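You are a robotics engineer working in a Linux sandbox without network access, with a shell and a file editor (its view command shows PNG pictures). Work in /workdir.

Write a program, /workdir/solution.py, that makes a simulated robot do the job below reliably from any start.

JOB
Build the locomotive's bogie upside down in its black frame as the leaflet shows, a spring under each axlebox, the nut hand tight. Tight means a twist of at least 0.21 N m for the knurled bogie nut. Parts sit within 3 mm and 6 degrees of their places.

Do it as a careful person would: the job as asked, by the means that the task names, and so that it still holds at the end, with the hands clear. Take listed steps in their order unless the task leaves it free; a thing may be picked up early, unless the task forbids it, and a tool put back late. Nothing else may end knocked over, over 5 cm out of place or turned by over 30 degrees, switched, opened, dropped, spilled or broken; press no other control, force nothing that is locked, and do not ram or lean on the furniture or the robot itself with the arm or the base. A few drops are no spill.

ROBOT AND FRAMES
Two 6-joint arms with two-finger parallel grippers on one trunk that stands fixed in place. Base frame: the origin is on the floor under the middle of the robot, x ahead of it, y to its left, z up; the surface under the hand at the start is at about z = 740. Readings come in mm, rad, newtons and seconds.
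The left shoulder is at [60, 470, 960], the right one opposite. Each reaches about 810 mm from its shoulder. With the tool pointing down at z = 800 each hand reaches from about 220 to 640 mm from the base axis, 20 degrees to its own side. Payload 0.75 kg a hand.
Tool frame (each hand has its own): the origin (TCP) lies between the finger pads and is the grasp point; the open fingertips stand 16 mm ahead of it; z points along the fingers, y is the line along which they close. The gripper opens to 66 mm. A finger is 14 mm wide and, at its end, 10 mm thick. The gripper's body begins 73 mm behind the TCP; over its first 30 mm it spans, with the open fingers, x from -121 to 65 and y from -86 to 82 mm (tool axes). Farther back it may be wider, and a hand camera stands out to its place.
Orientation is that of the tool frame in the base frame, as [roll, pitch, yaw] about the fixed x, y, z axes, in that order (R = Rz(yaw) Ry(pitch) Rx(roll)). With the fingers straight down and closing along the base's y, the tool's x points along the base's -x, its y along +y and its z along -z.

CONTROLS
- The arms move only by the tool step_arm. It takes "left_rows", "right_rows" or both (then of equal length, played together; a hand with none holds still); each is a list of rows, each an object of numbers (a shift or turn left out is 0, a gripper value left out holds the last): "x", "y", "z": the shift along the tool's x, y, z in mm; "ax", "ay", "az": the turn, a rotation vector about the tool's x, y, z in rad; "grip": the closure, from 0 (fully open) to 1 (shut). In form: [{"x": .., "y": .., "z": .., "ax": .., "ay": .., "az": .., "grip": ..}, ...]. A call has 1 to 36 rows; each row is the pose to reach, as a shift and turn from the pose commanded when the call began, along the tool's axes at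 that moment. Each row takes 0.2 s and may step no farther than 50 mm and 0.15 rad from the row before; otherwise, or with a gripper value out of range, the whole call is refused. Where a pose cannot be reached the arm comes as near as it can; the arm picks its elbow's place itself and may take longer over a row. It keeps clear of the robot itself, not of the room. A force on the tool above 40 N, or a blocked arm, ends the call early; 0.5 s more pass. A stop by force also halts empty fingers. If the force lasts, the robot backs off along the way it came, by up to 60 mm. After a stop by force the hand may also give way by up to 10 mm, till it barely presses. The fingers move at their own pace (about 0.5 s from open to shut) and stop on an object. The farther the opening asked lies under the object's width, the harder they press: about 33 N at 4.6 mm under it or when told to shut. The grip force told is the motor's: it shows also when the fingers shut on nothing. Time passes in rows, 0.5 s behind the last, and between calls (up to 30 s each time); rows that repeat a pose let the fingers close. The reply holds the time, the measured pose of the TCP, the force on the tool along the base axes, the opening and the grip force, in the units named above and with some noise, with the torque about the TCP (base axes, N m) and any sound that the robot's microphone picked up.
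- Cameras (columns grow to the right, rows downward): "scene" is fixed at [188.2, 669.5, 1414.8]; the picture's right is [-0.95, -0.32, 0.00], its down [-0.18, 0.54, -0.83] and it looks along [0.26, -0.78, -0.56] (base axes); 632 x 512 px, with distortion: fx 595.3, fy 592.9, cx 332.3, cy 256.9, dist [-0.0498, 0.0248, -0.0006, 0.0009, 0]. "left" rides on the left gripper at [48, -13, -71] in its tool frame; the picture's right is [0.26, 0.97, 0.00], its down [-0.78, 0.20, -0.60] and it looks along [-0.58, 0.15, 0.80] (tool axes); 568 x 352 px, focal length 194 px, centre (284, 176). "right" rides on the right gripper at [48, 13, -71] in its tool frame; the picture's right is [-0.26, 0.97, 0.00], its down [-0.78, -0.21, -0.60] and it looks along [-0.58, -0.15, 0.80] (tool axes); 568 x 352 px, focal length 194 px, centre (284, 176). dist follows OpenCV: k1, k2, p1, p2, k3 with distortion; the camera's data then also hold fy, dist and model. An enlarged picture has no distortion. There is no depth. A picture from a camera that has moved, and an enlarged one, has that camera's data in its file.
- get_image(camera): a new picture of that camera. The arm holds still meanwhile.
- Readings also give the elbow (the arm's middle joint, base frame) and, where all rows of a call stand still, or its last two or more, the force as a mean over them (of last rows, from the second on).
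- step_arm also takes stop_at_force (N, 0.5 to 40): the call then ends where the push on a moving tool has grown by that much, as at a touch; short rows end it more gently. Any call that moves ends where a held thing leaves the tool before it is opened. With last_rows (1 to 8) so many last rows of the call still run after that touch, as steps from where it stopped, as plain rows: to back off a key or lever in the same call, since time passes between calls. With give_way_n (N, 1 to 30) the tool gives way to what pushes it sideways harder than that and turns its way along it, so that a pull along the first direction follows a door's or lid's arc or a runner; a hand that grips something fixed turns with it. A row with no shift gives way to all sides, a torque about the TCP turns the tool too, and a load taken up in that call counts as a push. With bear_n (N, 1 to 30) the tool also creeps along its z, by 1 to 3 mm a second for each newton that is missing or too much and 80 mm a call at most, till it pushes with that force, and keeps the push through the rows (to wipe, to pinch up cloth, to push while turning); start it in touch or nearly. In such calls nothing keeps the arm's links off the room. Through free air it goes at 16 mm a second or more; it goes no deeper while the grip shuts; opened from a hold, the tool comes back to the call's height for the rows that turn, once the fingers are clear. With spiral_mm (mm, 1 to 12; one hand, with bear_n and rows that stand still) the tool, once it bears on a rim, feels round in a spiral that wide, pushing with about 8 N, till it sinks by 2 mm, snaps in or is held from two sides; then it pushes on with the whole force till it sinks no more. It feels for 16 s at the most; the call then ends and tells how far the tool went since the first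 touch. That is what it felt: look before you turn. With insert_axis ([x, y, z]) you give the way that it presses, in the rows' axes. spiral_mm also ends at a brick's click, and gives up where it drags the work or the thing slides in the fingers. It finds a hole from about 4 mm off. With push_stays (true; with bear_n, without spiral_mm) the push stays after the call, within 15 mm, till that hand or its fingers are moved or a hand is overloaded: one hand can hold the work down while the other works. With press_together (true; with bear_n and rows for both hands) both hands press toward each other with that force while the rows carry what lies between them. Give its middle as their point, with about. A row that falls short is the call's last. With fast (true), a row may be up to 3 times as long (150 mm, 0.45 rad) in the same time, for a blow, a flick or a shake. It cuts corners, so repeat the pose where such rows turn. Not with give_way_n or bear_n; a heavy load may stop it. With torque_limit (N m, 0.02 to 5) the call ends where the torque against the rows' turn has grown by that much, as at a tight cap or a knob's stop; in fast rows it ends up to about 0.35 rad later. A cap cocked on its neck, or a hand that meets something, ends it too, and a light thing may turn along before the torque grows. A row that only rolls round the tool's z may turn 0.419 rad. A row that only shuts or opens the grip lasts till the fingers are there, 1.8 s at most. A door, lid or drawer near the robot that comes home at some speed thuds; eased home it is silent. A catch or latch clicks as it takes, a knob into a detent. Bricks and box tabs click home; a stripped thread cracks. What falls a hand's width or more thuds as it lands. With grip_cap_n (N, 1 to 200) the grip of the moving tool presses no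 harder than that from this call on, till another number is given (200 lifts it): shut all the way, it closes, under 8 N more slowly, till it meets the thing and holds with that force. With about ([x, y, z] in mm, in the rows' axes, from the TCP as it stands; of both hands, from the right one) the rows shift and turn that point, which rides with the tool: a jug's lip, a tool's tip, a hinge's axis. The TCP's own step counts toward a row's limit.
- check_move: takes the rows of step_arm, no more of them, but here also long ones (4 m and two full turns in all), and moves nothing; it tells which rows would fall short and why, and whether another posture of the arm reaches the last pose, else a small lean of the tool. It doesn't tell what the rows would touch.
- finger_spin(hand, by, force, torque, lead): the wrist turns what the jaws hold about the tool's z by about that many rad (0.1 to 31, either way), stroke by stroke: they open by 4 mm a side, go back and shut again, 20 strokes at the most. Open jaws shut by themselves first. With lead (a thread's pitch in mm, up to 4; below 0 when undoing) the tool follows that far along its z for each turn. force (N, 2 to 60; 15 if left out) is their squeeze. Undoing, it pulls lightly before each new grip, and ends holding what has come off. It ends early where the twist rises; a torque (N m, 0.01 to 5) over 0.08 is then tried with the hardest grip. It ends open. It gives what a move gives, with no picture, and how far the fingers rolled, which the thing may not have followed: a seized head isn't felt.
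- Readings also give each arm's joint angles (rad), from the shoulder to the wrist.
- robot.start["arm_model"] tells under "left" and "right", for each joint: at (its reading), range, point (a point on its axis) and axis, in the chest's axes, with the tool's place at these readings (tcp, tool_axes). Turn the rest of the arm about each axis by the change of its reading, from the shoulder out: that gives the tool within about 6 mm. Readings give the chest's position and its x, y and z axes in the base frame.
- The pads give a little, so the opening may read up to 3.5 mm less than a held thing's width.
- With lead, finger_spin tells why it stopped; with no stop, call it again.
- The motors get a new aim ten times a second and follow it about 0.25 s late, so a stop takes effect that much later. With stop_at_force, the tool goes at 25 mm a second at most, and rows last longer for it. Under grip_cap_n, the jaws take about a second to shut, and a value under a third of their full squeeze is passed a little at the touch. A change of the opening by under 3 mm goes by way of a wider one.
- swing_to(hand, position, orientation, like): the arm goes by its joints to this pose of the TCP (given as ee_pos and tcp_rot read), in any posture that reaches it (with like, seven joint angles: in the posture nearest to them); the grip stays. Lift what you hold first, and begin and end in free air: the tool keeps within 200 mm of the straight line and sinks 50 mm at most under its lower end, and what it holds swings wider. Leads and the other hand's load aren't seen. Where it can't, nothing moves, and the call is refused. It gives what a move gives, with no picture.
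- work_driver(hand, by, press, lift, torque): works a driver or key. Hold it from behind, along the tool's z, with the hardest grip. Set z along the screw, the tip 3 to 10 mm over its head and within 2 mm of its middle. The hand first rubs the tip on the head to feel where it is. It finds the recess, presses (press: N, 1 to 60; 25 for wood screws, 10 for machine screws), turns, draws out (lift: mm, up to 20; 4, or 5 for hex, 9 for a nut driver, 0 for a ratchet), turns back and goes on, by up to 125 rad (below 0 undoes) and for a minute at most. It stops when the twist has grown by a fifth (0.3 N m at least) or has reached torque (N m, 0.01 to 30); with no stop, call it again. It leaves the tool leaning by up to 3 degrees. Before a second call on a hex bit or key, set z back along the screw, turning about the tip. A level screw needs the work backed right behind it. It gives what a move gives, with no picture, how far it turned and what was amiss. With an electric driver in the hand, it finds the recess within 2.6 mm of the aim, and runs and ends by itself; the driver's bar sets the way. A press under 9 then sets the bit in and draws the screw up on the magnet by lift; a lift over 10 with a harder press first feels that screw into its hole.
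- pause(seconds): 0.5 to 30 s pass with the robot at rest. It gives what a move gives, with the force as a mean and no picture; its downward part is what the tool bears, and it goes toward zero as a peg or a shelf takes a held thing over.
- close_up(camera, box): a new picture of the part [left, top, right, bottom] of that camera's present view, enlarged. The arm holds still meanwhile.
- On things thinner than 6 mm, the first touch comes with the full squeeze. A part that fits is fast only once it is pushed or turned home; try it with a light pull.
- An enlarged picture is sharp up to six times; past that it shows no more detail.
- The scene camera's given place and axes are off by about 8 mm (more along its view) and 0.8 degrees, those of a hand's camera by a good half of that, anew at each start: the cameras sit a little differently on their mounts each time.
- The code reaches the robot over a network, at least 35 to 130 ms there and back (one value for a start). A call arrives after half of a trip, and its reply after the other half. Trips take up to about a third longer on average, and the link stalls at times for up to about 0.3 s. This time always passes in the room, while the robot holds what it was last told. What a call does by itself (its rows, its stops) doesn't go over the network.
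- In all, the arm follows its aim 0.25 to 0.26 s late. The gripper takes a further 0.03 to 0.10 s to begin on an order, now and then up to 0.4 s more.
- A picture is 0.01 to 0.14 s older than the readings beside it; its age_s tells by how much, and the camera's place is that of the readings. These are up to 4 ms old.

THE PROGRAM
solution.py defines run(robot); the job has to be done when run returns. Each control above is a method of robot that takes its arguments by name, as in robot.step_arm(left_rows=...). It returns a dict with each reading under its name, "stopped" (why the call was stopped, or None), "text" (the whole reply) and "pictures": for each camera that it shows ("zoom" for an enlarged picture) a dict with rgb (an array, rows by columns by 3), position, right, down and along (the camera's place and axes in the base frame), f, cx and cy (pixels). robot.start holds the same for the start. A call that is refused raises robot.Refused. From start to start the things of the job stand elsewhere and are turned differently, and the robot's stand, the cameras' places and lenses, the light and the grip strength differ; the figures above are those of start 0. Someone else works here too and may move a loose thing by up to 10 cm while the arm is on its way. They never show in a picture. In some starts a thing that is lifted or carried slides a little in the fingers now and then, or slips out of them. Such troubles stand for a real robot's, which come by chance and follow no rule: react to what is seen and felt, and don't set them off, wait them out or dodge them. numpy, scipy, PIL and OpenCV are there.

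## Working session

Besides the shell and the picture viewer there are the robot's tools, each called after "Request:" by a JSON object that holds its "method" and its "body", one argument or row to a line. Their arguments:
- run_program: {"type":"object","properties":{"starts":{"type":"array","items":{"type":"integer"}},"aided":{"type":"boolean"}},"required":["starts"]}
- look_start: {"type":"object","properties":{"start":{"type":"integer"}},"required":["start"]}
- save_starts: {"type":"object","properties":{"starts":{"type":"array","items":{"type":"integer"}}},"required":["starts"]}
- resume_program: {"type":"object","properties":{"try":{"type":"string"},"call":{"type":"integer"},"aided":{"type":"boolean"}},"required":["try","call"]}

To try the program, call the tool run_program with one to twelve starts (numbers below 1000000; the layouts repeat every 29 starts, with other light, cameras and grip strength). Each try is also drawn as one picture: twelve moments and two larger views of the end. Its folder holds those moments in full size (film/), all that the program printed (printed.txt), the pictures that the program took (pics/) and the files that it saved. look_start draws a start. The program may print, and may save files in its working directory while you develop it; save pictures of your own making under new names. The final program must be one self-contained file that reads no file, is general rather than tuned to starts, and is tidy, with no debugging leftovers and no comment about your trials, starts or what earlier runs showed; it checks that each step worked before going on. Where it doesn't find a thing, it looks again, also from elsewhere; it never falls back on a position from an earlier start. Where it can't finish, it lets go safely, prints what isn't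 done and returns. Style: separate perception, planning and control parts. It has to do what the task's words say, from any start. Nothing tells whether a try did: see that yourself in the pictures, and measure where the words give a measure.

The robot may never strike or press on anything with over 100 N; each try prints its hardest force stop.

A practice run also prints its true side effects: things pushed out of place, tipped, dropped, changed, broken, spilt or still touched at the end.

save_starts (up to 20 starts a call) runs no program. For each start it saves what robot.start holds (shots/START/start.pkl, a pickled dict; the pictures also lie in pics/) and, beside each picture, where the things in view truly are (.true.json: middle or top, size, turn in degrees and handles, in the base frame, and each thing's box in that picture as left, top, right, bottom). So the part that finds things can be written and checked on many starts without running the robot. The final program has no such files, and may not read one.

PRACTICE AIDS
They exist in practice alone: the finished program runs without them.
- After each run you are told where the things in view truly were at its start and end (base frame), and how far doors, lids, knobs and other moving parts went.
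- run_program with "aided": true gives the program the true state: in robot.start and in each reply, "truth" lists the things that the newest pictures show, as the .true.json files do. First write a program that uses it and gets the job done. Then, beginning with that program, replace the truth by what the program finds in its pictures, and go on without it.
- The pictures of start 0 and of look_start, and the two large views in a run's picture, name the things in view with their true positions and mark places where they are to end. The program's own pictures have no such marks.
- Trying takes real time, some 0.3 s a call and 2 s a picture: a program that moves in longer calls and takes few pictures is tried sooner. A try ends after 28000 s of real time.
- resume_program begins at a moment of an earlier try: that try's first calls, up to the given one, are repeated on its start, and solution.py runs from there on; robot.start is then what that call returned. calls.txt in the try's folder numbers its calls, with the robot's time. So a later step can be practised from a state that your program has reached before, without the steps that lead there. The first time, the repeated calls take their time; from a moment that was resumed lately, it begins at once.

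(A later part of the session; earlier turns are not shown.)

Request:
{"method": "run_program", "body": {
  "starts": [119,120,121,122,123,124,125,126,127,128,129,130]
}}

```text
start 119: the program ran to its end; ended at 1327 s after 766 calls; force stops 0; side effects: none; picture: runs/070_start119/film.png
truly, at the start (base frame, mm): bogie frame middle [393.0, -369.0, 779.0], turned -94.0 degrees; bogie spring middle [261.0, -135.0, 747.0], turned 82.0 degrees; bronze axlebox middle [407.0, 32.0, 761.0], turned 99.0 degrees; bogie spring middle [279.0, -59.0, 747.0], turned -13.0 degrees; bronze axlebox middle [475.0, -166.0, 761.0], turned -131.0 degrees; bogie spring middle [511.0, -232.0, 747.0], turned 158.0 degrees; bronze axlebox middle [568.0, -198.0, 756.0], turned -121.0 degrees; bogie spring middle [580.0, 87.0, 747.0], turned 152.0 degrees; bronze axlebox middle [290.0, 179.0, 751.0], turned -26.0 degrees; wheel set middle [495.0, 119.0, 791.0], turned -90.0 degrees; wheel set middle [495.0, 14.0, 791.0], turned -90.0 degrees; keep plate middle [475.0, -100.0, 764.0], turned 0.0 degrees; thick washer middle [337.0, -95.0, 760.0], turned -90.0 degrees; knurled bogie nut middle [378.0, -166.0, 759.0], turned 178.0 degrees; bogie parts board middle [437.0, -5.0, 766.0], turned -90.0 degrees; bogie leaflet middle [725.0, -293.0, 873.0], turned -95.0 degrees
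truly, at the end (base frame, mm): bogie frame middle [392.0, -370.0, 779.0], turned -94.0 degrees; bronze axlebox middle [426.0, -312.0, 779.0], turned 86.0 degrees; bogie spring middle [359.0, -428.0, 761.0], turned -146.0 degrees; bronze axlebox middle [418.0, -432.0, 779.0], turned -94.0 degrees; bronze axlebox middle [358.0, -428.0, 779.0], turned -94.0 degrees; wheel set middle [395.0, -311.0, 784.0], turned -94.0 degrees; wheel set middle [388.0, -429.0, 784.0], turned 86.0 degrees; keep plate middle [392.0, -370.0, 796.0], turned -94.0 degrees; thick washer middle [393.0, -370.0, 802.0], turned -137.0 degrees; knurled bogie nut middle [392.0, -370.0, 813.0], turned 110.0 degrees; pivot pin middle [460.0, 480.0, 761.0], turned -90.0 degrees; valve bonnet middle [463.0, 415.0, 768.0], turned -90.0 degrees; whistle parts board middle [499.0, 465.0, 753.0], turned -90.0 degrees; spacer sleeve middle [533.0, 430.0, 771.0], turned -90.0 degrees; whistle bell middle [533.0, 365.0, 773.0], turned -90.0 degrees; acorn nut middle [539.0, 487.0, 763.0], turned -90.0 degrees
The bogie is built and its nut is tight.

start 120: the program ran to its end; ended at 1290 s after 789 calls; force stops 0; side effects: none; picture: runs/070_start120/film.png
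truly, at the start (base frame, mm): bogie frame middle [405.0, -324.0, 779.0], turned -48.0 degrees; bogie spring middle [524.0, 31.0, 757.0], turned -3.0 degrees; bronze axlebox middle [392.0, 154.0, 761.0], turned -180.0 degrees; bogie spring middle [477.0, -148.0, 746.0], turned -174.0 degrees; bronze axlebox middle [580.0, 215.0, 758.0], turned -167.0 degrees; bogie spring middle [594.0, 134.0, 747.0], turned -140.0 degrees; bronze axlebox middle [293.0, 90.0, 757.0], turned -176.0 degrees; bogie spring middle [537.0, -115.0, 757.0], turned 84.0 degrees; bronze axlebox middle [414.0, -144.0, 758.0], turned 87.0 degrees; wheel set middle [477.0, 268.0, 779.0], turned 94.0 degrees; wheel set middle [435.0, 113.0, 789.0], turned -90.0 degrees; keep plate middle [475.0, -50.0, 764.0], turned 0.0 degrees; thick washer middle [337.0, -45.0, 760.0], turned -90.0 degrees; knurled bogie nut middle [334.0, -171.0, 749.0], turned -26.0 degrees; bogie parts board middle [437.0, 45.0, 766.0], turned -90.0 degrees; whistle disc middle [459.0, 343.0, 758.0], turned -90.0 degrees
truly, at the end (base frame, mm): bogie frame middle [405.0, -325.0, 779.0], turned -48.0 degrees; bronze axlebox middle [423.0, -389.0, 779.0], turned 132.0 degrees; bronze axlebox middle [467.0, -349.0, 779.0], turned 132.0 degrees; bronze axlebox middle [387.0, -260.0, 779.0], turned -48.0 degrees; bronze axlebox middle [342.0, -300.0, 779.0], turned -48.0 degrees; wheel set middle [444.0, -369.0, 784.0], turned -48.0 degrees; wheel set middle [364.0, -281.0, 784.0], turned -48.0 degrees; keep plate middle [405.0, -325.0, 796.0], turned -48.0 degrees; thick washer middle [405.0, -325.0, 802.0], turned -107.0 degrees; knurled bogie nut middle [405.0, -325.0, 813.0], turned -51.0 degrees; valve bonnet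 middle [463.0, 465.0, 768.0], turned -90.0 degrees; pivot pin middle [460.0, 530.0, 761.0], turned -90.0 degrees; copper washer middle [463.0, 400.0, 759.0], turned -90.0 degrees; green t-shirt middle [457.0, -609.0, 773.0]; whistle bell middle [533.0, 415.0, 773.0], turned -90.0 degrees; whistle disc middle [459.0, 343.0, 758.0], turned -90.0 degrees
The bogie is built and its nut is tight.

start 121: the program ran to its end; ended at 1136 s after 738 calls; force stops 0; side effects: none; picture: runs/070_start121/film.png
truly, at the start (base frame, mm): bogie frame middle [458.0, -433.0, 779.0], turned 80.0 degrees; bogie spring middle [376.0, 39.0, 757.0], turned 127.0 degrees; bronze axlebox middle [321.0, 106.0, 761.0], turned -166.0 degrees; bogie spring middle [278.0, -268.0, 747.0], turned 121.0 degrees; bronze axlebox middle [315.0, 45.0, 761.0], turned 21.0 degrees; bogie spring middle [368.0, 105.0, 757.0], turned 139.0 degrees; bronze axlebox middle [519.0, -252.0, 751.0], turned 8.0 degrees; bogie spring middle [394.0, -209.0, 757.0], turned -110.0 degrees; bronze axlebox middle [399.0, -12.0, 761.0], turned 27.0 degrees; wheel set middle [547.0, 140.0, 779.0], turned 73.0 degrees; wheel set middle [495.0, -36.0, 791.0], turned -90.0 degrees; keep plate middle [475.0, -150.0, 764.0], turned 0.0 degrees; thick washer middle [337.0, -145.0, 760.0], turned -90.0 degrees; knurled bogie nut middle [312.0, -334.0, 749.0], turned -101.0 degrees; bogie parts board middle [437.0, -55.0, 766.0], turned -90.0 degrees; green t-shirt middle [457.0, -709.0, 773.0]
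truly, at the end (base frame, mm): bogie frame middle [456.0, -434.0, 779.0], turned 80.0 degrees; bronze axlebox middle [474.0, -498.0, 779.0], turned 80.0 degrees; bronze axlebox middle [416.0, -488.0, 779.0], turned 79.0 degrees; bogie spring middle [474.0, -498.0, 761.0], turned 127.0 degrees; bronze axlebox middle [438.0, -370.0, 779.0], turned 79.0 degrees; bronze axlebox middle [496.0, -381.0, 779.0], turned 79.0 degrees; wheel set middle [467.0, -375.0, 784.0], turned -101.0 degrees; wheel set middle [445.0, -493.0, 784.0], turned -100.0 degrees; keep plate middle [456.0, -434.0, 796.0], turned -101.0 degrees; thick washer middle [456.0, -435.0, 802.0], turned -146.0 degrees; knurled bogie nut middle [456.0, -434.0, 813.0], turned 179.0 degrees; pivot pin middle [460.0, 430.0, 761.0], turned -90.0 degrees; whistle parts board middle [499.0, 415.0, 753.0], turned -90.0 degrees; spacer sleeve middle [533.0, 380.0, 771.0], turned -90.0 degrees; acorn nut middle [539.0, 437.0, 763.0], turned -90.0 degrees; copper washer middle [463.0, 300.0, 759.0], turned -90.0 degrees
The bogie is built and its nut is tight.

start 122: the program crashed; ended at 2710 s after 1867 calls; force stops 0; side effects: none; picture: runs/070_start122/film.png
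truly, at the start (base frame, mm): bogie frame middle [366.0, -264.0, 779.0], turned 10.0 degrees; bogie spring middle [287.0, 65.0, 747.0], turned 30.0 degrees; bronze axlebox middle [294.0, 143.0, 758.0], turned -25.0 degrees; bogie spring middle [341.0, 51.0, 757.0], turned -148.0 degrees; bronze axlebox middle [412.0, -165.0, 749.0], turned -152.0 degrees; bogie spring middle [553.0, -188.0, 747.0], turned 8.0 degrees; bronze axlebox middle [396.0, 251.0, 751.0], turned -164.0 degrees; bogie spring middle [382.0, 24.0, 757.0], turned -117.0 degrees; bronze axlebox middle [341.0, -173.0, 751.0], turned 44.0 degrees; wheel set middle [536.0, 194.0, 783.0], turned -172.0 degrees; wheel set middle [495.0, 64.0, 791.0], turned -90.0 degrees; keep plate middle [475.0, -50.0, 764.0], turned 0.0 degrees; thick washer middle [337.0, -45.0, 760.0], turned -90.0 degrees; knurled bogie nut middle [278.0, 21.0, 749.0], turned 79.0 degrees; bogie parts board middle [437.0, 45.0, 766.0], turned -90.0 degrees; whistle disc middle [459.0, 343.0, 758.0], turned -90.0 degrees
truly, at the end (base frame, mm): bogie frame middle [377.0, -279.0, 779.0], turned -1.0 degrees; bogie spring middle [437.0, -310.0, 761.0], turned 44.0 degrees; bronze axlebox middle [318.0, -248.0, 779.0], turned 179.0 degrees; bronze axlebox middle [437.0, -250.0, 779.0], turned 179.0 degrees; bronze axlebox middle [317.0, -308.0, 779.0], turned 179.0 degrees; bogie spring middle [318.0, -248.0, 761.0], turned -179.0 degrees; bronze axlebox middle [441.0, -280.0, 749.0], turned -27.0 degrees; wheel set middle [536.0, 194.0, 783.0], turned -172.0 degrees; wheel set middle [527.0, -426.0, 779.0], turned -90.0 degrees; keep plate middle [475.0, -50.0, 764.0], turned 0.0 degrees; thick washer middle [337.0, -45.0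, 760.0], turned -90.0 degrees; knurled bogie nut middle [278.0, 21.0, 749.0], turned 79.0 degrees; valve bonnet middle [463.0, 465.0, 768.0], turned -90.0 degrees; pivot pin middle [460.0, 530.0, 761.0], turned -90.0 degrees; copper washer middle [463.0, 400.0, 759.0], turned -90.0 degrees; green t-shirt middle [457.0, -609.0, 773.0]
Traceback (most recent call last):
  File "solution.py", line 3489, in run
    job.build()
    ~~~~~~~~~^^
  File "solution.py", line 3017, in build
    self.work_on(seat)
    ~~~~~~~~~~~~^^^^^^
  File "solution.py", line 3041, in work_on
    if not self.pick_up(move):
           ~~~~~~~~~~~~^^^^^^
  File "solution.py", line 3136, in pick_up
    if not self.take_hold(move):
           ~~~~~~~~~~~~~~^^^^^^
  File "solution.py", line 3086, in take_hold
    arm.open_to(move.opening)
    ~~~~~~~~~~~^^^^^^^^^^^^^^
  File "solution.py", line 2644, in open_to
    self.play_rows([self.aim] * 2, grip=np.clip(1 - gap / OPENING, 0, 1))
    ~~~~~~~~~~~~~~^^^^^^^^^^^^^^^^^^^^^^^^^^^^^^^^^^^^^^^^^^^^^^^^^^^^^^^
  File "solution.py", line 2489, in play_rows
    self.take(self.robot.step_arm(**{self.side + "_rows": rows}, **options))
              ~~~~~~~~~~~~~~~~~~~^^^^^^^^^^^^^^^^^^^^^^^^^^^^^^^^^^^^^^^^^^
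  File "solution.py", line 3588, in call
    STATE["barked"] = True; log("END watchdog"); raise RuntimeError("watchdog")
                                                 ^^^^^^^^^^^^^^^^^^^^^^^^^^^^^^
RuntimeError: watchdog

start 123: the program ran to its end; ended at 1584 s after 900 calls; force stops 0; side effects: none; picture: runs/070_start123/film.png
truly, at the start (base frame, mm): bogie frame middle [491.0, -363.0, 779.0], turned -163.0 degrees; bogie spring middle [592.0, 164.0, 757.0], turned 152.0 degrees; bronze axlebox middle [405.0, 247.0, 751.0], turned 104.0 degrees; bogie spring middle [583.0, 235.0, 747.0], turned 51.0 degrees; bronze axlebox middle [341.0, -56.0, 757.0], turned 38.0 degrees; bogie spring middle [358.0, -157.0, 747.0], turned -40.0 degrees; bronze axlebox middle [354.0, 216.0, 761.0], turned -83.0 degrees; bogie spring middle [442.0, 255.0, 747.0], turned -26.0 degrees; bronze axlebox middle [605.0, 60.0, 761.0], turned 91.0 degrees; wheel set middle [501.0, 145.0, 789.0], turned -1.0 degrees; wheel set middle [468.0, -219.0, 779.0], turned 43.0 degrees; keep plate middle [525.0, -50.0, 764.0], turned 0.0 degrees; thick washer middle [387.0, -45.0, 760.0], turned -90.0 degrees; knurled bogie nut middle [316.0, 74.0, 749.0], turned 49.0 degrees; bogie parts board middle [487.0, 45.0, 766.0], turned -90.0 degrees; whistle disc middle [509.0, 343.0, 758.0], turned -90.0 degrees
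truly, at the end (base frame, mm): bogie frame middle [490.0, -364.0, 779.0], turned -163.0 degrees; bronze axlebox middle [423.0, -353.0, 779.0], turned -163.0 degrees; bogie spring middle [423.0, -353.0, 761.0], turned 96.0 degrees; bronze axlebox middle [538.0, -317.0, 779.0], turned 17.0 degrees; bogie spring middle [538.0, -318.0, 761.0], turned -84.0 degrees; bronze axlebox middle [441.0, -410.0, 779.0], turned 17.0 degrees; wheel set middle [432.0, -382.0, 784.0], turned 17.0 degrees; wheel set middle [547.0, -347.0, 784.0], turned 17.0 degrees; keep plate middle [489.0, -363.0, 796.0], turned -163.0 degrees; thick washer middle [489.0, -363.0, 802.0], turned -117.0 degrees; knurled bogie nut middle [490.0, -364.0, 813.0], turned 30.0 degrees; valve bonnet middle [513.0, 465.0, 768.0], turned -90.0 degrees; pivot pin middle [510.0, 530.0, 761.0], turned -90.0 degrees; copper washer middle [513.0, 400.0, 759.0], turned -90.0 degrees; green t-shirt middle [507.0, -609.0, 773.0]; whistle disc middle [509.0, 343.0, 758.0], turned -90.0 degrees
The bogie is built and its nut is tight.

start 124: the program ran to its end; ended at 1352 s after 847 calls; force stops 0; side effects: none; picture: runs/070_start124/film.png
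truly, at the start (base frame, mm): bogie frame middle [515.0, -372.0, 779.0], turned 162.0 degrees; bogie spring middle [373.0, 241.0, 746.0], turned 179.0 degrees; bronze axlebox middle [380.0, 153.0, 761.0], turned 41.0 degrees; bogie spring middle [337.0, 274.0, 747.0], turned -26.0 degrees; bronze axlebox middle [541.0, 256.0, 751.0], turned 171.0 degrees; bogie spring middle [597.0, -130.0, 757.0], turned 136.0 degrees; bronze axlebox middle [329.0, -45.0, 751.0], turned -69.0 degrees; bogie spring middle [501.0, -147.0, 747.0], turned -94.0 degrees; bronze axlebox middle [325.0, 63.0, 751.0], turned -130.0 degrees; wheel set middle [545.0, 169.0, 791.0], turned -90.0 degrees; wheel set middle [545.0, 64.0, 791.0], turned -90.0 degrees; keep plate middle [525.0, -50.0, 764.0], turned 0.0 degrees; thick washer middle [387.0, -45.0, 760.0], turned -90.0 degrees; knurled bogie nut middle [580.0, -267.0, 749.0], turned 175.0 degrees; bogie parts board middle [487.0, 45.0, 766.0], turned -90.0 degrees
truly, at the end (base frame, mm): bogie frame middle [515.0, -373.0, 779.0], turned 161.0 degrees; bogie spring middle [562.0, -420.0, 761.0], turned 49.0 degrees; bronze axlebox middle [561.0, -420.0, 779.0], turned -19.0 degrees; bogie spring middle [581.0, -363.0, 761.0], turned 134.0 degrees; bronze axlebox middle [581.0, -364.0, 779.0], turned 161.0 degrees; bronze axlebox middle [448.0, -381.0, 779.0], turned 161.0 degrees; bronze axlebox middle [468.0, -325.0, 779.0], turned 161.0 degrees; wheel set middle [570.0, -393.0, 784.0], turned -19.0 degrees; wheel set middle [457.0, -353.0, 784.0], turned -19.0 degrees; keep plate middle [515.0, -372.0, 796.0], turned 161.0 degrees; thick washer middle [515.0, -373.0, 802.0], turned -120.0 degrees; knurled bogie nut middle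 [515.0, -373.0, 813.0], turned 167.0 degrees; valve bonnet middle [513.0, 465.0, 768.0], turned -90.0 degrees; pivot pin middle [510.0, 530.0, 761.0], turned -90.0 degrees; copper washer middle [513.0, 400.0, 759.0], turned -90.0 degrees; green t-shirt middle [507.0, -609.0, 773.0]
The bogie is built and its nut is tight.

start 125: the program ran to its end; ended at 1321 s after 787 calls; force stops 0; side effects: none; picture: runs/070_start125/film.png
truly, at the start (base frame, mm): bogie frame middle [573.0, -409.0, 779.0], turned -179.0 degrees; bogie spring middle [504.0, 120.0, 757.0], turned -46.0 degrees; bogie spring middle [391.0, -97.0, 747.0], turned 127.0 degrees; bronze axlebox middle [555.0, 81.0, 761.0], turned 28.0 degrees; bogie spring middle [378.0, -197.0, 747.0], turned 166.0 degrees; bronze axlebox middle [475.0, -284.0, 751.0], turned -67.0 degrees; bogie spring middle [493.0, -229.0, 747.0], turned 95.0 degrees; bronze axlebox middle [381.0, -155.0, 751.0], turned 109.0 degrees; wheel set middle [631.0, 209.0, 779.0], turned -100.0 degrees; wheel set middle [595.0, 14.0, 791.0], turned -90.0 degrees; keep plate middle [575.0, -100.0, 764.0], turned 0.0 degrees; thick washer middle [437.0, -95.0, 760.0], turned -90.0 degrees; knurled bogie nut middle [476.0, 28.0, 759.0], turned 52.0 degrees; whistle parts board middle [599.0, 465.0, 753.0], turned -90.0 degrees; acorn nut middle [639.0, 487.0, 763.0], turned -90.0 degrees; whistle bell middle [633.0, 365.0, 773.0], turned -90.0 degrees
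truly, at the end (base frame, mm): bogie frame middle [572.0, -409.0, 779.0], turned -180.0 degrees; bronze axlebox middle [512.0, -380.0, 779.0], turned -180.0 degrees; bogie spring middle [512.0, -380.0, 761.0], turned 127.0 degrees; bronze axlebox middle [512.0, -439.0, 779.0], turned 0.0 degrees; bronze axlebox middle [632.0, -439.0, 779.0], turned 180.0 degrees; wheel set middle [512.0, -410.0, 784.0], turned 1.0 degrees; wheel set middle [632.0, -409.0, 784.0], turned 0.0 degrees; keep plate middle [572.0, -409.0, 796.0], turned -180.0 degrees; thick washer middle [572.0, -409.0, 802.0], turned -136.0 degrees; knurled bogie nut middle [572.0, -409.0, 813.0], turned -14.0 degrees; pivot pin middle [560.0, 480.0, 761.0], turned -90.0 degrees; valve bonnet middle [563.0, 415.0, 768.0], turned -90.0 degrees; copper washer middle [563.0, 350.0, 759.0], turned -90.0 degrees; green t-shirt middle [557.0, -659.0, 773.0]; whistle parts board middle [599.0, 465.0, 753.0], turned -90.0 degrees; whistle disc middle [559.0, 293.0, 758.0], turned -90.0 degrees
The bogie is built and its nut is tight.

start 126: the program ran to its end; ended at 1441 s after 840 calls; force stops 0; side effects: none; picture: runs/070_start126/film.png
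truly, at the start (base frame, mm): bogie frame middle [523.0, -347.0, 779.0], turned -12.0 degrees; bogie spring middle [514.0, 219.0, 757.0], turned 65.0 degrees; bronze axlebox middle [467.0, -126.0, 761.0], turned -25.0 degrees; bogie spring middle [379.0, 62.0, 757.0], turned -115.0 degrees; bronze axlebox middle [447.0, 199.0, 761.0], turned 52.0 degrees; bogie spring middle [326.0, 95.0, 747.0], turned 71.0 degrees; bronze axlebox middle [477.0, -175.0, 751.0], turned 144.0 degrees; bogie spring middle [413.0, -165.0, 747.0], turned -15.0 degrees; bronze axlebox middle [349.0, -168.0, 751.0], turned 1.0 degrees; wheel set middle [598.0, 220.0, 783.0], turned 90.0 degrees; wheel set middle [545.0, 64.0, 791.0], turned -90.0 degrees; keep plate middle [525.0, -50.0, 764.0], turned 0.0 degrees; thick washer middle [387.0, -45.0, 760.0], turned -90.0 degrees; knurled bogie nut middle [342.0, -104.0, 752.0], turned 3.0 degrees; bogie parts board middle [487.0, 45.0, 766.0], turned -90.0 degrees; whistle disc middle [509.0, 343.0, 758.0], turned -90.0 degrees
truly, at the end (base frame, mm): bogie frame middle [523.0, -347.0, 779.0], turned -12.0 degrees; bronze axlebox middle [588.0, -330.0, 779.0], turned -12.0 degrees; bronze axlebox middle [470.0, -305.0, 779.0], turned 169.0 degrees; bronze axlebox middle [458.0, -364.0, 779.0], turned -12.0 degrees; wheel set middle [581.0, -358.0, 784.0], turned 168.0 degrees; wheel set middle [464.0, -334.0, 784.0], turned 168.0 degrees; keep plate middle [523.0, -347.0, 796.0], turned 168.0 degrees; thick washer middle [522.0, -347.0, 802.0], turned -102.0 degrees; knurled bogie nut middle [523.0, -347.0, 813.0], turned 31.0 degrees; valve bonnet middle [513.0, 465.0, 768.0], turned -90.0 degrees; pivot pin middle [510.0,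 530.0, 761.0], turned -90.0 degrees; copper washer middle [513.0, 400.0, 759.0], turned -90.0 degrees; green t-shirt middle [507.0, -609.0, 773.0]; whistle disc middle [509.0, 343.0, 758.0], turned -90.0 degrees; whistle parts board middle [549.0, 515.0, 753.0], turned -90.0 degrees; whistle bell middle [583.0, 415.0, 773.0], turned -90.0 degrees
The bogie is built and its nut is tight.

start 127: the program ran to its end; ended at 1378 s after 850 calls; force stops 0; side effects: none; picture: runs/070_start127/film.png
truly, at the start (base frame, mm): bogie frame middle [499.0, -284.0, 779.0], turned -64.0 degrees; bogie spring middle [451.0, 18.0, 757.0], turned -113.0 degrees; bronze axlebox middle [429.0, 121.0, 761.0], turned -167.0 degrees; bogie spring middle [334.0, 264.0, 747.0], turned 124.0 degrees; bronze axlebox middle [320.0, -148.0, 751.0], turned 134.0 degrees; bogie spring middle [344.0, -110.0, 746.0], turned -90.0 degrees; bronze axlebox middle [331.0, 11.0, 751.0], turned 116.0 degrees; bogie spring middle [374.0, 40.0, 757.0], turned -100.0 degrees; bronze axlebox middle [494.0, 240.0, 756.0], turned 108.0 degrees; wheel set middle [545.0, 169.0, 791.0], turned -90.0 degrees; wheel set middle [545.0, 64.0, 791.0], turned -90.0 degrees; keep plate middle [525.0, -50.0, 764.0], turned 0.0 degrees; thick washer middle [387.0, -45.0, 760.0], turned -90.0 degrees; knurled bogie nut middle [356.0, -233.0, 749.0], turned -120.0 degrees; bogie parts board middle [487.0, 45.0, 766.0], turned -90.0 degrees; whistle disc middle [509.0, 343.0, 758.0], turned -90.0 degrees
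truly, at the end (base frame, mm): bogie frame middle [498.0, -284.0, 779.0], turned -63.0 degrees; bogie spring middle [498.0, -351.0, 761.0], turned 33.0 degrees; bronze axlebox middle [498.0, -351.0, 779.0], turned 117.0 degrees; bogie spring middle [552.0, -325.0, 761.0], turned -104.0 degrees; bronze axlebox middle [444.0, -245.0, 779.0], turned 117.0 degrees; bogie spring middle [444.0, -244.0, 761.0], turned 119.0 degrees; bronze axlebox middle [498.0, -218.0, 779.0], turned 117.0 degrees; bronze axlebox middle [552.0, -325.0, 779.0], turned -63.0 degrees; wheel set middle [524.0, -338.0, 784.0], turned -63.0 degrees; wheel set middle [470.0, -231.0, 784.0], turned -63.0 degrees; keep plate middle [498.0, -285.0, 796.0], turned -63.0 degrees; thick washer middle [498.0, -284.0, 802.0], turned -110.0 degrees; knurled bogie nut middle [498.0, -284.0, 813.0], turned -158.0 degrees; valve bonnet middle [513.0, 465.0, 768.0], turned -90.0 degrees; pivot pin middle [510.0, 530.0, 761.0], turned -90.0 degrees; copper washer middle [513.0, 400.0, 759.0], turned -90.0 degrees
The bogie is built and its nut is tight.

start 128: the program ran to its end; ended at 1473 s after 889 calls; force stops 1, the hardest at 40 N; side effects: none; picture: runs/070_start128/film.png
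truly, at the start (base frame, mm): bogie frame middle [425.0, -239.0, 779.0], turned 25.0 degrees; bronze axlebox middle [451.0, 201.0, 761.0], turned -10.0 degrees; bogie spring middle [380.0, 71.0, 757.0], turned 169.0 degrees; bronze axlebox middle [588.0, 16.0, 751.0], turned -98.0 degrees; bogie spring middle [362.0, -126.0, 757.0], turned -61.0 degrees; bronze axlebox middle [405.0, -128.0, 761.0], turned -17.0 degrees; bogie spring middle [579.0, -110.0, 746.0], turned 90.0 degrees; bronze axlebox middle [318.0, 138.0, 761.0], turned 171.0 degrees; wheel set middle [641.0, 319.0, 779.0], turned -118.0 degrees; wheel set middle [495.0, 65.0, 791.0], turned -90.0 degrees; keep plate middle [475.0, -50.0, 764.0], turned 0.0 degrees; thick washer middle [337.0, -45.0, 760.0], turned -90.0 degrees; knurled bogie nut middle [491.0, -151.0, 754.0], turned -180.0 degrees; bogie parts board middle [437.0, 45.0, 766.0], turned -90.0 degrees; whistle disc middle [459.0, 343.0, 758.0], turned -90.0 degrees; whistle bowl middle [527.0, 345.0, 799.0], turned -90.0 degrees
truly, at the end (base frame, mm): bogie frame middle [424.0, -240.0, 779.0], turned 25.0 degrees; bronze axlebox middle [357.0, -238.0, 779.0], turned 25.0 degrees; bronze axlebox middle [383.0, -292.0, 779.0], turned 25.0 degrees; bronze axlebox middle [466.0, -187.0, 779.0], turned 25.0 degrees; bogie spring middle [383.0, -292.0, 761.0], turned 11.0 degrees; wheel set middle [370.0, -266.0, 784.0], turned -155.0 degrees; wheel set middle [479.0, -214.0, 784.0], turned 25.0 degrees; keep plate middle [425.0, -240.0, 796.0], turned -155.0 degrees; thick washer middle [424.0, -240.0, 802.0], turned -125.0 degrees; knurled bogie nut middle [424.0, -240.0, 813.0], turned 91.0 degrees; valve bonnet middle [463.0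, 465.0, 768.0], turned -90.0 degrees; pivot pin middle [460.0, 530.0, 761.0], turned -90.0 degrees; copper washer middle [463.0, 400.0, 759.0], turned -90.0 degrees; green t-shirt middle [457.0, -609.0, 773.0]; whistle disc middle [459.0, 343.0, 758.0], turned -90.0 degrees; whistle bell middle [533.0, 415.0, 773.0], turned -90.0 degrees
The bogie is built and its nut is tight.

start 129: the program ran to its end; ended at 1424 s after 876 calls; force stops 3, the hardest at 40 N; side effects: none; picture: runs/070_start129/film.png
truly, at the start (base frame, mm): bogie frame middle [560.0, -377.0, 779.0], turned 38.0 degrees; bogie spring middle [439.0, 254.0, 747.0], turned 140.0 degrees; bronze axlebox middle [546.0, 127.0, 761.0], turned 119.0 degrees; bogie spring middle [529.0, -117.0, 757.0], turned 96.0 degrees; bronze axlebox middle [473.0, 47.0, 761.0], turned 63.0 degrees; bogie spring middle [518.0, 90.0, 757.0], turned -5.0 degrees; bronze axlebox middle [443.0, 133.0, 757.0], turned -15.0 degrees; bogie spring middle [684.0, -247.0, 747.0], turned -29.0 degrees; bronze axlebox middle [486.0, -162.0, 751.0], turned -140.0 degrees; wheel set middle [661.0, 237.0, 783.0], turned 67.0 degrees; wheel set middle [645.0, 65.0, 791.0], turned -90.0 degrees; keep plate middle [625.0, -50.0, 764.0], turned 0.0 degrees; thick washer middle [487.0, -45.0, 760.0], turned -90.0 degrees; knurled bogie nut middle [441.0, -115.0, 750.0], turned 166.0 degrees; bogie parts board middle [587.0, 45.0, 766.0], turned -90.0 degrees; whistle disc middle [609.0, 343.0, 758.0], turned -90.0 degrees
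truly, at the end (base frame, mm): bogie frame middle [559.0, -377.0, 779.0], turned 38.0 degrees; bogie spring middle [529.0, -438.0, 761.0], turned 102.0 degrees; bronze axlebox middle [530.0, -438.0, 779.0], turned 38.0 degrees; bogie spring middle [588.0, -317.0, 761.0], turned 104.0 degrees; bronze axlebox middle [624.0, -365.0, 779.0], turned 37.0 degrees; bogie spring middle [493.0, -390.0, 761.0], turned -62.0 degrees; bronze axlebox middle [493.0, -390.0, 779.0], turned 38.0 degrees; bronze axlebox middle [588.0, -317.0, 779.0], turned -143.0 degrees; wheel set middle [605.0, -340.0, 784.0], turned 37.0 degrees; wheel set middle [511.0, -413.0, 784.0], turned 37.0 degrees; keep plate middle [559.0, -377.0, 796.0], turned -142.0 degrees; thick washer middle [559.0, -378.0, 802.0], turned -145.0 degrees; knurled bogie nut middle [559.0, -377.0, 813.0], turned 76.0 degrees; valve bonnet middle [613.0, 465.0, 768.0], turned -90.0 degrees; pivot pin middle [610.0, 530.0, 761.0], turned -90.0 degrees; copper washer middle [613.0, 400.0, 759.0], turned -90.0 degrees
The bogie is built and its nut is tight.

start 130: the program ran to its end; ended at 1713 s after 923 calls; force stops 0; side effects: none; picture: runs/070_start130/film.png
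truly, at the start (base frame, mm): bogie frame middle [418.0, -206.0, 779.0], turned 8.0 degrees; bronze axlebox middle [389.0, 210.0, 761.0], turned 83.0 degrees; bogie spring middle [344.0, 137.0, 746.0], turned -90.0 degrees; bronze axlebox middle [569.0, -189.0, 751.0], turned 171.0 degrees; bogie spring middle [389.0, 112.0, 757.0], turned -86.0 degrees; bronze axlebox middle [334.0, -25.0, 751.0], turned -15.0 degrees; bronze axlebox middle [336.0, 236.0, 751.0], turned -81.0 degrees; wheel set middle [545.0, 170.0, 791.0], turned -90.0 degrees; wheel set middle [545.0, 65.0, 791.0], turned -90.0 degrees; keep plate middle [525.0, -50.0, 764.0], turned 0.0 degrees; thick washer middle [387.0, -45.0, 760.0], turned -90.0 degrees; knurled bogie nut middle [327.0, 66.0, 749.0], turned -65.0 degrees; bogie parts board middle [487.0, 45.0, 766.0], turned -90.0 degrees; whistle disc middle [509.0, 343.0, 758.0], turned -90.0 degrees; whistle bowl middle [577.0, 345.0, 799.0], turned -90.0 degrees
truly, at the end (base frame, mm): bogie frame middle [416.0, -208.0, 779.0], turned 8.0 degrees; bronze axlebox middle [361.0, -246.0, 779.0], turned 8.0 degrees; bogie spring middle [353.0, -186.0, 761.0], turned 158.0 degrees; bronze axlebox middle [472.0, -170.0, 779.0], turned 8.0 degrees; bronze axlebox middle [353.0, -186.0, 779.0], turned 8.0 degrees; wheel set middle [357.0, -217.0, 784.0], turned 8.0 degrees; wheel set middle [475.0, -201.0, 784.0], turned 8.0 degrees; keep plate middle [416.0, -208.0, 796.0], turned -173.0 degrees; thick washer middle [416.0, -208.0, 802.0], turned -105.0 degrees; knurled bogie nut middle [416.0, -208.0, 813.0], turned -47.0 degrees; valve bonnet middle [513.0, 465.0, 768.0], turned -90.0 degrees; pivot pin middle [510.0, 530.0, 761.0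], turned -90.0 degrees; copper washer middle [513.0, 400.0, 759.0], turned -90.0 degrees; green t-shirt middle [507.0, -609.0, 773.0]; whistle disc middle [509.0, 343.0, 758.0], turned -90.0 degrees; whistle parts board middle [549.0, 515.0, 753.0], turned -90.0 degrees
The bogie is built and its nut is tight.
```

```bash
cd /workdir; grep -E 'PLAN|TROUBLE|LOST|UNSEATED|DEAD|LEAVE|ASTRAY|!!|^stock|drag|  grip ' runs/070_start122/log.txt | sed -E 's/array//g; s/ +/ /g' | grep -v 'drag?' | cut -c1-150 | tail -n +22 | head -90
```

```text
PLAN axlebox right seat [ 471. -355.81 751. ] [ 429.66 -284.9 779.68] cost 0.38 lean [0.1 0.39] 18.6 32.6 27.6 [0. 0. 8.] t 458.3 cpu 59.7
 grip 0.42 18.0 18.6 [-0.66 -0.17 -0.18 -0.08 0.06 0.1 ]
PLAN axlebox left table [297.11 143.63 757.77] [368. 0. 761.] cost 0.92 lean [15. 15.] 18.6 32.6 27.6 [ 0. 0. 11.] t 169.1 cpu 63.0
 grip -1.39 18.4 18.6 [-0.15 0.65 -1.61 0.22 0.23 0.3 ]
PLAN axlebox right seat [367.14 -0.68 761. ] [ 302.13 -245.04 779.85] cost 0.41 lean [0. 0.2] 18.6 32.6 27.6 [0. 0. 8.] t 504.4 cpu 66.0
 grip 0.84 18.0 18.6 [-0.02 0.23 -0.16 0.1 0.14 -0.06]
PLAN axlebox left table [400.43 249.57 751.02] [368. 0. 761.] cost 1.13 lean [0.12 0. ] 30.0 44.0 39.0 [-4.5 0. 10. ] t 545.3 cpu 69.8
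 grip 0.21 29.2 30.0 [-0.43 0.2 -0.12 -0.32 0.26 0.38]
PLAN axlebox right seat [367.32 2.46 761. ] [ 311.31 -303.77 779.54] cost 1.24 lean [0. 0.43] 18.6 26.6 27.6 [ 0. 0. 14.] t 595.0 cpu 72.3
 grip -0.32 18.2 18.6 [-0.28 -0.74 -0.9 -0.33 0.3 -0.24]
PLAN wheel set right seat [497.95 63.45 791.65] [ 425.51 -255.24 790.56] cost 3.38 lean [46.89 14.85] 13.0 27.0 33.0 [0. 0. 6.] t 675.8 cpu 80.4
 grip -0.52 12.5 13.0 [-0.9 1.44 0.4 0.39 -2.36 -1.31]
 grip -1.8 12.4 13.0 [ 0.98 -0.65 -0.61 0.57 -0.04 0.29]
 grip -1.14 12.5 13.0 [-0.09 0.27 -1.33 0.2 0.02 -0.58]
 grip -1.57 12.6 13.0 [-0.3 0.09 -1.59 0.13 0.28 0.41]
 UNSEATED
PLAN wheel set right table [ 425. -252.27 788.17] [ 528. -416. 779.] cost 0.40 lean [2.86 7.5 ] 13.0 27.0 33.0 [-0. 0. 6.] t 838.7 cpu 94.8
 grip 0.76 12.4 13.0 [0.26 0.27 0.55 0.32 0.05 0.03]
PLAN wheel set right seat [ 527.41 -415.31 779. ] [ 425.59 -254.72 790.23] cost 0.21 lean [0. 0.37] 13.0 27.0 33.0 [0. 0. 6.] t 882.4 cpu 97.7
 grip 0.11 12.3 13.0 [ 0.35 -0.48 -0.19 0.15 -0.34 -0.08]
 grip 0.1 12.4 13.0 [ 0.26 -0.77 -0.09 -0.25 0.29 -0.49]
 grip -1.77 12.2 13.0 [ 0.25 -0.33 -1.98 -0.02 0.12 0.35]
 grip 0.39 12.4 13.0 [ 0.08 0.02 0.79 -0.07 -0.12 -0.1 ]
 UNSEATED
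PLAN wheel set right table [ 422.69 -256.4 787.9 ] [ 528. -416. 779.] cost 0.39 lean [1.47 7.5 ] 13.0 27.0 33.0 [-0. 0. 6.] t 1033.4 cpu 109.0
 grip -1.78 12.5 13.0 [ 0.04 0.24 -1.88 0.02 -0.11 -0.16]
 UNSEATED
LOST axlebox [ 419.97 -229.11 779.17]
stock [('keep plate', ([476.68, -50.8 , 764.09]), 0.79), ('wheel set', ([ 529.85, -416.47, 779. ]), 0.58), ('wheel set', ([543.9 , 193.48, 782.37]), 0
PLAN frame right table [ 365.29 -267.05 741.11] [ 380.29 -267.05 741.11] cost 0.39 lean [7.25 7.25] 11.8 25.8 25.8 [19.3 30. 48.9] t 1091.7 cpu 116.5
 grip 0.13 11.8 11.8 [ 0.05 -0.33 -0.57 -0.19 0.13 -0.16]
PLAN axlebox right table [ 437.1 -262.48 755.01] [ 544. -320. 755.] cost 4.15 lean [0.09 0. ] 22.0 26.6 31.0 [-2.5 0. 12. ] t 1117.4 cpu 117.4
 grip 0.67 21.1 22.0 [ 1.04 0.11 1.05 0.03 -0.18 -0.42]
PLAN axlebox right seat [ 542.88 -320.34 755. ] [ 432.64 -224.44 778.16] cost 3.95 lean [52.5 37.54] 18.6 32.6 27.6 [-2.5 0. 11. ] t 1153.1 cpu 120.0
 grip -1.04 18.4 18.6 [-0.36 -0.08 -1.24 0.16 0.57 -0.42]
PLAN wheel set right seat [ 529.85 -416.47 779. ] [ 437.4 -253.24 790.11] cost 0.21 lean [0. 0.76] 13.0 27.0 33.0 [0. 0. 6.] t 1198.3 cpu 126.0
 grip -1.05 12.4 13.0 [ 0.25 -0.01 -1.44 -0.15 0.27 -0.02]
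 grip -0.44 12.2 13.0 [ 0.66 -0.26 -0.64 0.37 0.13 -0.74]
 grip -0.89 12.8 13.0 [ 0.32 0.12 -0.89 0.26 0.13 -0.1 ]
 grip 0.57 12.4 13.0 [ 0.71 -0.22 0.07 0.46 0.02 -0.63]
 UNSEATED
PLAN wheel set right table [ 435.7 -259.14 788.07] [ 528. -432. 779.] cost 0.40 lean [1.14 7.5 ] 13.0 27.0 33.0 [-0. 0. 6.] t 1334.9 cpu 135.2
 grip 0.56 12.6 13.0 [ 0.14 0.55 1.26 0.11 0.1 -0.16]
PLAN wheel set right seat [ 528.08 -431.52 779. ] [ 437.59 -261.05 790.2 ] cost 0.21 lean [0. 0.35] 13.0 27.0 33.0 [0. 0. 6.] t 1381.5 cpu 139.4
 grip -0.49 12.4 13.0 [ 0.07 0.27 -0.59 0.03 -0.07 -0.09]
 grip -0.19 12.5 13.0 [ 0.03 0.05 -0.39 0.07 0.36 -0.71]
 UNSEATED
LOST wheel set [ 437.76 -260.17 782.43]
stock [('keep plate', ([476.68, -50.8 , 764.09]), 0.79), ('wheel set', ([543.9 , 193.48, 782.37]), 0.53), ('washer', ([338.7 , -45.89, 760.01]), 0.88)
PLAN wheel set right table [ 438.19 -264.27 788.73] [ 528. -432. 779.] cost 0.38 lean [1.89 0. ] 13.0 27.0 33.0 [0. 0. 6.] t 1473.4 cpu 148.1
 grip -1.65 12.1 13.0 [ 0.68 0.3 -1.75 0.09 -0.23 0.01]
PLAN wheel set right seat [ 528.17 -432.01 779. ] [ 437.63 -260.65 790.17] cost 0.21 lean [0. 0.71] 13.0 27.0 33.0 [0. 0. 6.] t 1527.8 cpu 152.0
 grip 0.39 12.3 13.0 [ 0.65 -0.22 -0.03 -0.14 0.1 -0.14]
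 grip -0.88 12.5 13.0 [-0.18 0.11 -0.89 -0.7 0.59 -0.19]
 UNSEATED
LOST wheel set [ 437.3 -260.29 781.95]
stock [('keep plate', ([476.68, -50.8 , 764.09]), 0.79), ('wheel set', ([543.9 , 193.48, 782.37]), 0.53), ('washer', ([338.7 , -45.89, 760.01]), 0.88)
PLAN wheel set right table [ 437.08 -264.31 789.07] [ 528. -416. 779.] cost 0.38 lean [1.95 0. ] 13.0 27.0 33.0 [0. 0. 6.] t 1622.7 cpu 162.5
 grip 0.62 12.7 13.0 [ 0.38 0.04 0.42 0.14 -0.41 0.08]
PLAN wheel set right seat [ 528.38 -415.37 779. ] [ 437.07 -260.78 790.37] cost 0.21 lean [0. 0.65] 13.0 27.0 33.0 [0. 0. 6.] t 1668.9 cpu 164.8
 grip 0.35 12.4 13.0 [-0.82 0.05 -0.04 -0.22 0.17 0.17]
 grip -0.21 12.3 13.0 [ 0.63 -0.47 -0.32 0.21 0.17 0.34]
 UNSEATED
LOST wheel set [ 437.42 -260.45 782.51]
stock [('keep plate', ([476.68, -50.8 , 764.09]), 0.79), ('wheel set', ([543.9 , 193.48, 782.37]), 0.53), ('washer', ([338.7 , -45.89, 760.01]), 0.88)
PLAN wheel set right table [ 438.91 -263.97 784.53] [ 528. -432. 779.] cost 0.38 lean [3.64 0. ] 13.0 27.0 33.0 [0. 0. 6.] t 1758.1 cpu 173.1
 grip 0.44 12.6 13.0 [-0.26 -0.22 -1.48 0.07 0.17 0.58]
PLAN wheel set right seat [ 525.28 -433.29 779. ] [ 437.53 -260.55 790.21] cost 0.21 lean [0. 0.69] 13.0 27.0 33.0 [0. 0. 6.] t 1806.8 cpu 177.7
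 grip 0.4 11.9 13.0 [ 0.03 -0.48 -0.1 -0.07 -0.08 -0.01]
 grip -0.36 12.5 13.0 [ 0.08 0.1 -0.76 0.33 -0.13 0.15]
 grip -0.3 12.4 13.0 [-0.02 -0.15 -0.5 0.27 0.38 -0.15]
 grip -1.63 12.5 13.0 [ 0.32 0.35 -1.53 -0.11 -0.34 -0.26]
 UNSEATED
PLAN wheel set right table [ 435.35 -262.84 788.05] [ 528. -432. 779.] cost 0.40 lean [1.43 7.5 ] 13.0 27.0 33.0 [-0. 0. 6.] t 1948.4 cpu 192.0
 grip -0.61 12.4 13.0 [ 0.13 0.07 -0.71 0.01 0.02 0.37]
PLAN wheel set right seat [ 528.02 -432.33 779. ] [ 437.14 -264.67 790.27] cost 0.21 lean [0. 0.42] 13.0 27.0 33.0 [0. 0. 6.] t 1994.9 cpu 195.7
 grip 0.85 12.7 13.0 [ 0.16 0.04 0.75 0.04 0.08 -0.02]
 grip 0.45 12.3 13.0 [ 0.48 0.12 0.24 -0.05 -0.04 0.2 ]
 grip -0.01 12.3 13.0 [ 0. -0.63 -0.32 0.42 -0.15 -0.67]
 grip 0.19 12.4 13.0 [ 0.17 -0.36 -0.02 0.22 -0.21 -0.24]
 UNSEATED
PLAN wheel set right table [ 435.64 -272.15 787.71] [ 528. -432. 779.] cost 0.40 lean [1.03 7.5 ] 13.0 27.0 33.0 [-0. 0. 6.] t 2138.6 cpu 211.7
 grip -0.3 12.6 13.0 [-0.13 0.1 -0.5 -0.32 0.16 -0.29]
PLAN wheel set right seat [ 528.57 -431.96 779. ] [ 437.03 -274.21 790.09] cost 0.21 lean [0. 0.38] 13.0 27.0 33.0 [0. 0. 6.] t 2186.6 cpu 215.5
 grip -0.96 12.5 13.0 [-0.45 -0.08 -1.36 -0.09 0.03 -0.01]
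 grip -0.36 12.5 13.0 [ 0.17 -0.29 -0.75 0.2 0.32 -0.08]
 grip -1.44 12.5 13.0 [ 0.35 0.39 -1.54 0.24 -0.1 0.09]
 grip -0.16 12.6 13.0 [ 0.28 -0.85 -0.16 -0.16 0.03 -0.1 ]
 UNSEATED
PLAN wheel set right table [ 435.54 -279.15 787.96] [ 528. -432. 779.] cost 0.39 lean [1.12 7.5 ] 13.0 27.0 33.0 [-0. 0. 6.] t 2333.8 cpu 230.1
```

```bash
cd /workdir; f=runs/070_start122/log.txt; n=$(grep -n "PLAN wheel set right seat" $f | head -1 | cut -d: -f1); grep -n "SEATED axlebox" $f | cut -c1-110 | head -12; tail -n +$n $f | grep -vE '^\s+rows |hoist|heave' | sed -E 's/ +/ /g' | cut -c1-125 | sed -n '10,95p'; ls runs/070_start122 | tr '\n' ' ' | cut -c1-600
```

```text
380:  SEATED axlebox 0.56 366 [ 0.44 -0.21  0.05 -0.52  0.21 -0.32] 
514:  SEATED axlebox 0.58 420 [ 0.06  0.42 -2.87  3.54 -1.91  0.22] 
605:  SEATED axlebox 0.56 369 [ 0.32  0.2   0.1   0.2  -0.77 -0.01] 
690:  SEATED axlebox 0.61 368 [ 0.43  0.05 -0.91  0.04 -1.6  -0.19] 
897:  SEATED axlebox 0.62 411 [ 0.8  -0.55 -0.11 -0.33 -1.99 -0.15] 
903:  SEATED axlebox 0.56 433 [ 0.37 -0.04 -3.65 -2.51 -2.62  0.33] 
908:  SEATED axlebox 0.58 666 [-0.68  0.29  0.51 -0.83  1.56  0.33] 
1144:  SEATED axlebox 0.22 368 [-1.14  0.9  -3.82  1.14  1.51  2.06] 
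1149:  SEATED axlebox 0.31 534 [-0.8   0.43  3.18 -2.47 -1.15  0.06] 
1154:  SEATED axlebox 0.19 582 [ 0.78 -0.17 -0.36  2.97 -0.25 -0.01] 
1168:  SEATED axlebox 0.57 449 [ 0.07 -0.14 -3.22 -3.25 -1.44  0.29] 
1287:  SEATED axlebox 0.53 385 [ 0.28  0.26  0.99  1.7  -1.62  0.29] 
 view 127 f 213
 held 0.54 335 [ 1.73 -0. 0.29 0.07 3.7 0.25] 
 view 128 f 194
 frame 0.73 218 [ 1.04 -0.7 1.27 -0.22 -0.05 -0.01] z 741.74
 view 129 f 220
 held 0.51 334 [-0.01 -0.05 0.06 -0. 0.01 -0. ] 
 view 130 f 194
 frame 0.75 283 [ 0.69 -0.41 0.27 0.25 -0.38 -0.28] z 742.01
 view 131 f 221
 held 0.52 335 [ 0.09 0.05 -0.02 -0.01 0.07 -0.03] 
 view 132 f 194
 frame 0.76 285 [-0.5 0.12 -0.18 -0.05 0.15 0.06] z 741.83
 ease [ 0.61 -0.6 -4. ] [ 0.2 0.4 -0.16] [0.6, 0.2, 1.2] 0
 ease [ 0.2 0.4 -4.5] [ 0.78 -0.62 -3.34] [-0.2, -0.1, 1.1] 0
 ease [ 0.78 -0.62 -3.34] [1.47 0.07 0.67] [-7.5, -2.5, -0.8] 0
 ease [ 1.47 0.07 -1.33] [ 0.67 -0.22 -1.01] [-5.6, -2.5, 3.1] 1
 ease [ 0.67 -0.22 -1.01] [ 0.37 -0.21 -0.91] [-2.4, -1.7, 3.1] 2
 down 9.71
 view 133 f 194
 frame 0.7 1030 [-1.51 0.84 -0.88 -0.65 -0.09 0.51] z 740.95
 view 134 f 404
 SEATED wheel set 0.58 558 [-1.1 1.25 5.94 -9.68 -1.57 -0.75] 
 ease [ 1.05 0.32 -5. ] [ 1.15 1.12 -2.33] [-4.3, -2.2, 3.6] 0
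 ease [ 1.15 1.12 -2.33] [0.53 0.84 0.19] [-1.6, -1.5, 4.3] 0
 ease [0.53 0.84 0. ] [0.32 0.54 2. ] [-2.5, -0.6, 3.1] 0
 ease [0.32 0.54 2. ] [0.43 0.63 1.8 ] [4.4, 2.9, -6.0] 0
 grip -1.8 12.4 13.0 [ 0.98 -0.65 -0.61 0.57 -0.04 0.29]
 LEVELLED [3.13 0.34 8.48] [7.04 0.39 0.92] [11.9, 7.0, -11.1]
 SHOVED 2.34 [ 0.69 -2.3 -0.2 ] [12.0, 7.0, -10.9]
 SHOVED 3.98 [-0.01 -4.09 0.3 ] [11.9, 7.1, -10.8]
 SHOVED 4.07 [-0.01 -4.17 0.21] [11.5, 8.0, -11.1]
 view 135 f 194
 frame 0.68 1034 [-0.01 0.05 -0.23 -0.02 -0.05 -0.02] z 740.72
 view 136 f 412
 SEATED wheel set 0.61 553 [-0.43 1.53 5.56 -8.88 -1.43 0.3 ] 
 ease [ 1.41 -1.6 -5. ] [ 0.41 0.71 -1.99] [0.3, -0.3, 4.1] 0
 ease [ 0.41 0.71 -1.99] [1.21 1.2 0.41] [-4.4, -2.9, 3.1] 0
 ease [1.21 1.2 0. ] [1.61 1.4 1.21] [-7.2, -4.4, 2.5] 0
 ease [1.61 1.4 0. ] [-1.81 0.25 1.35] [0.1, 0.4, 2.1] 0
 ease [-1.81 0.25 0. ] [-0.71 -0.27 1.14] [1.4, 0.3, 1.5] 0
 grip -1.14 12.5 13.0 [-0.09 0.27 -1.33 0.2 0.02 -0.58]
 LEVELLED [0.54 1.45 6.63] [ 6.18 0.45 -0.57] [12.0, 7.5, -10.4]
 SHOVED 2.17 [ 0.79 -2.1 0.6 ] [11.4, 6.2, -10.7]
 SHOVED 3.48 [ 0.49 -3.49 0. ] [10.9, 7.1, -11.8]
 SHOVED 4.31 [ 0.28 -4.38 0.41] [11.6, 7.2, -11.1]
 view 137 f 194
 frame 0.7 1017 [ 0.04 -0.14 0.14 -0.15 0.06 0. ] z 740.86
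 view 138 f 408
 SEATED wheel set 0.62 560 [-0.88 1.39 5.66 -8.84 -1.43 -1.44] 
 ease [-0.16 0.9 -5. ] [ 1.63 1.29 -2.15] [-1.6, -1.7, 3.6] 0
 ease [ 1.63 1.29 -2.15] [1.61 0.59 1.36] [-5.8, -3.6, 4.0] 0
 ease [1.61 0.59 0. ] [0.81 0.1 1.57] [-2.2, -1.8, 2.8] 0
 grip -1.57 12.6 13.0 [-0.3 0.09 -1.59 0.13 0.28 0.41]
 LEVELLED [1.76 1.72 6.87] [6.21 0.31 0.47] [11.0, 7.8, -10.7]
 SHOVED 0.6 [ 0.2 -0.59 -0.29] [11.0, 7.1, -10.2]
 SHOVED 3.03 [ 0.79 -2.99 0.3 ] [11.3, 6.8, -11.2]
 SHOVED 4.14 [ 1.18 -4.07 0.11] [11.8, 6.1, -11.0]
 view 139 f 194
 frame 0.69 1024 [-0.34 0.21 -0.04 0.1 -0.04 0.18] z 740.82
 view 140 f 412
 SEATED wheel set 0.57 561 [ 0.4 1.44 5.77 -10.08 -1.66 0.58] 
 UNSEATED
PLAN wheel set right table [ 425. -252.27 788.17] [ 528. -416. 779.] cost 0.40 lean [2.86 7.5 ] 13.0 27.0 33.0 [-0. 0. 6.] t 
 view 141 f 290
 sight 0.61 False [ 425.46 -251.6 788.1 ] [ 0.46 0.66 -0.08] 
 adapt [ 0.46 0.66 -0.08 1.79 0.35 0.19] [0.06] 37.96
 ease [-0.42 -0.27 -5. ] [ 1.06 0.61 -2.48] [-2.1, -2.1, 2.7] 0
 ease [ 1.06 0.61 -2.48] [-0.56 -0.37 -0.76] [1.9, 0.7, 3.7] 0
 grip 0.76 12.4 13.0 [0.26 0.27 0.55 0.32 0.05 0.03]
 view 142 f 194
 held 0.54 374 [-1.75 -0.29 1.39 -0.06 -2.02 -0.43] 
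 ease [ 0.43 -0.82 -4.5 ] [-1.17 0.4 -4.53] [-9.9, -0.6, -0.3] 0
 ease [-1.17 0.4 -4.5 ] [ 0.12 0.29 -0.54] [-9.8, -1.6, 0.7] 0
 view 143 f 194
 frame 0.77 505 [ 0.08 -1. -0.08 -0.21 0.24 -0.02] z 740.73
 view 144 f 719
 SEATED axlebox 0.62 411 [ 0.8 -0.55 -0.11 -0.33 -1.99 -0.15] 
 view 145 f 194
 frame 0.73 373 [ 0.14 -0.27 -0.27 0.4 0.16 -0.23] z 740.47
 view 146 f 731
 SEATED axlebox 0.56 433 [ 0.37 -0.04 -3.65 -2.51 -2.62 0.33] 
 view 147 f 194
 frame 0.74 369 [0.34 0.4 0.2 0.1 0.16 0.35] z 740.67
 view 148 f 788
 SEATED axlebox 0.58 666 [-0.68 0.29 0.51 -0.83 1.56 0.33] 
PLAN wheel set right seat [ 527.41 -415.31 779. ] [ 425.59 -254.72 790.23] cost 0.21 lean [0. 0.37] 13.0 27.0 33.0 [0. 0. 6.]
calls.txt film film.png fits.pks job_0083.pk job_0115.pk job_0147.pk job_0176.pk job_0204.pk job_0232.pk job_0263trouble.pk job_0312.pk job_0368.pk job_0420.pk lags.pks log.txt pics printed.txt solution.py views00.pks views01.pks views02.pks views03.pks views04.pks views05.pks views06.pks 
```

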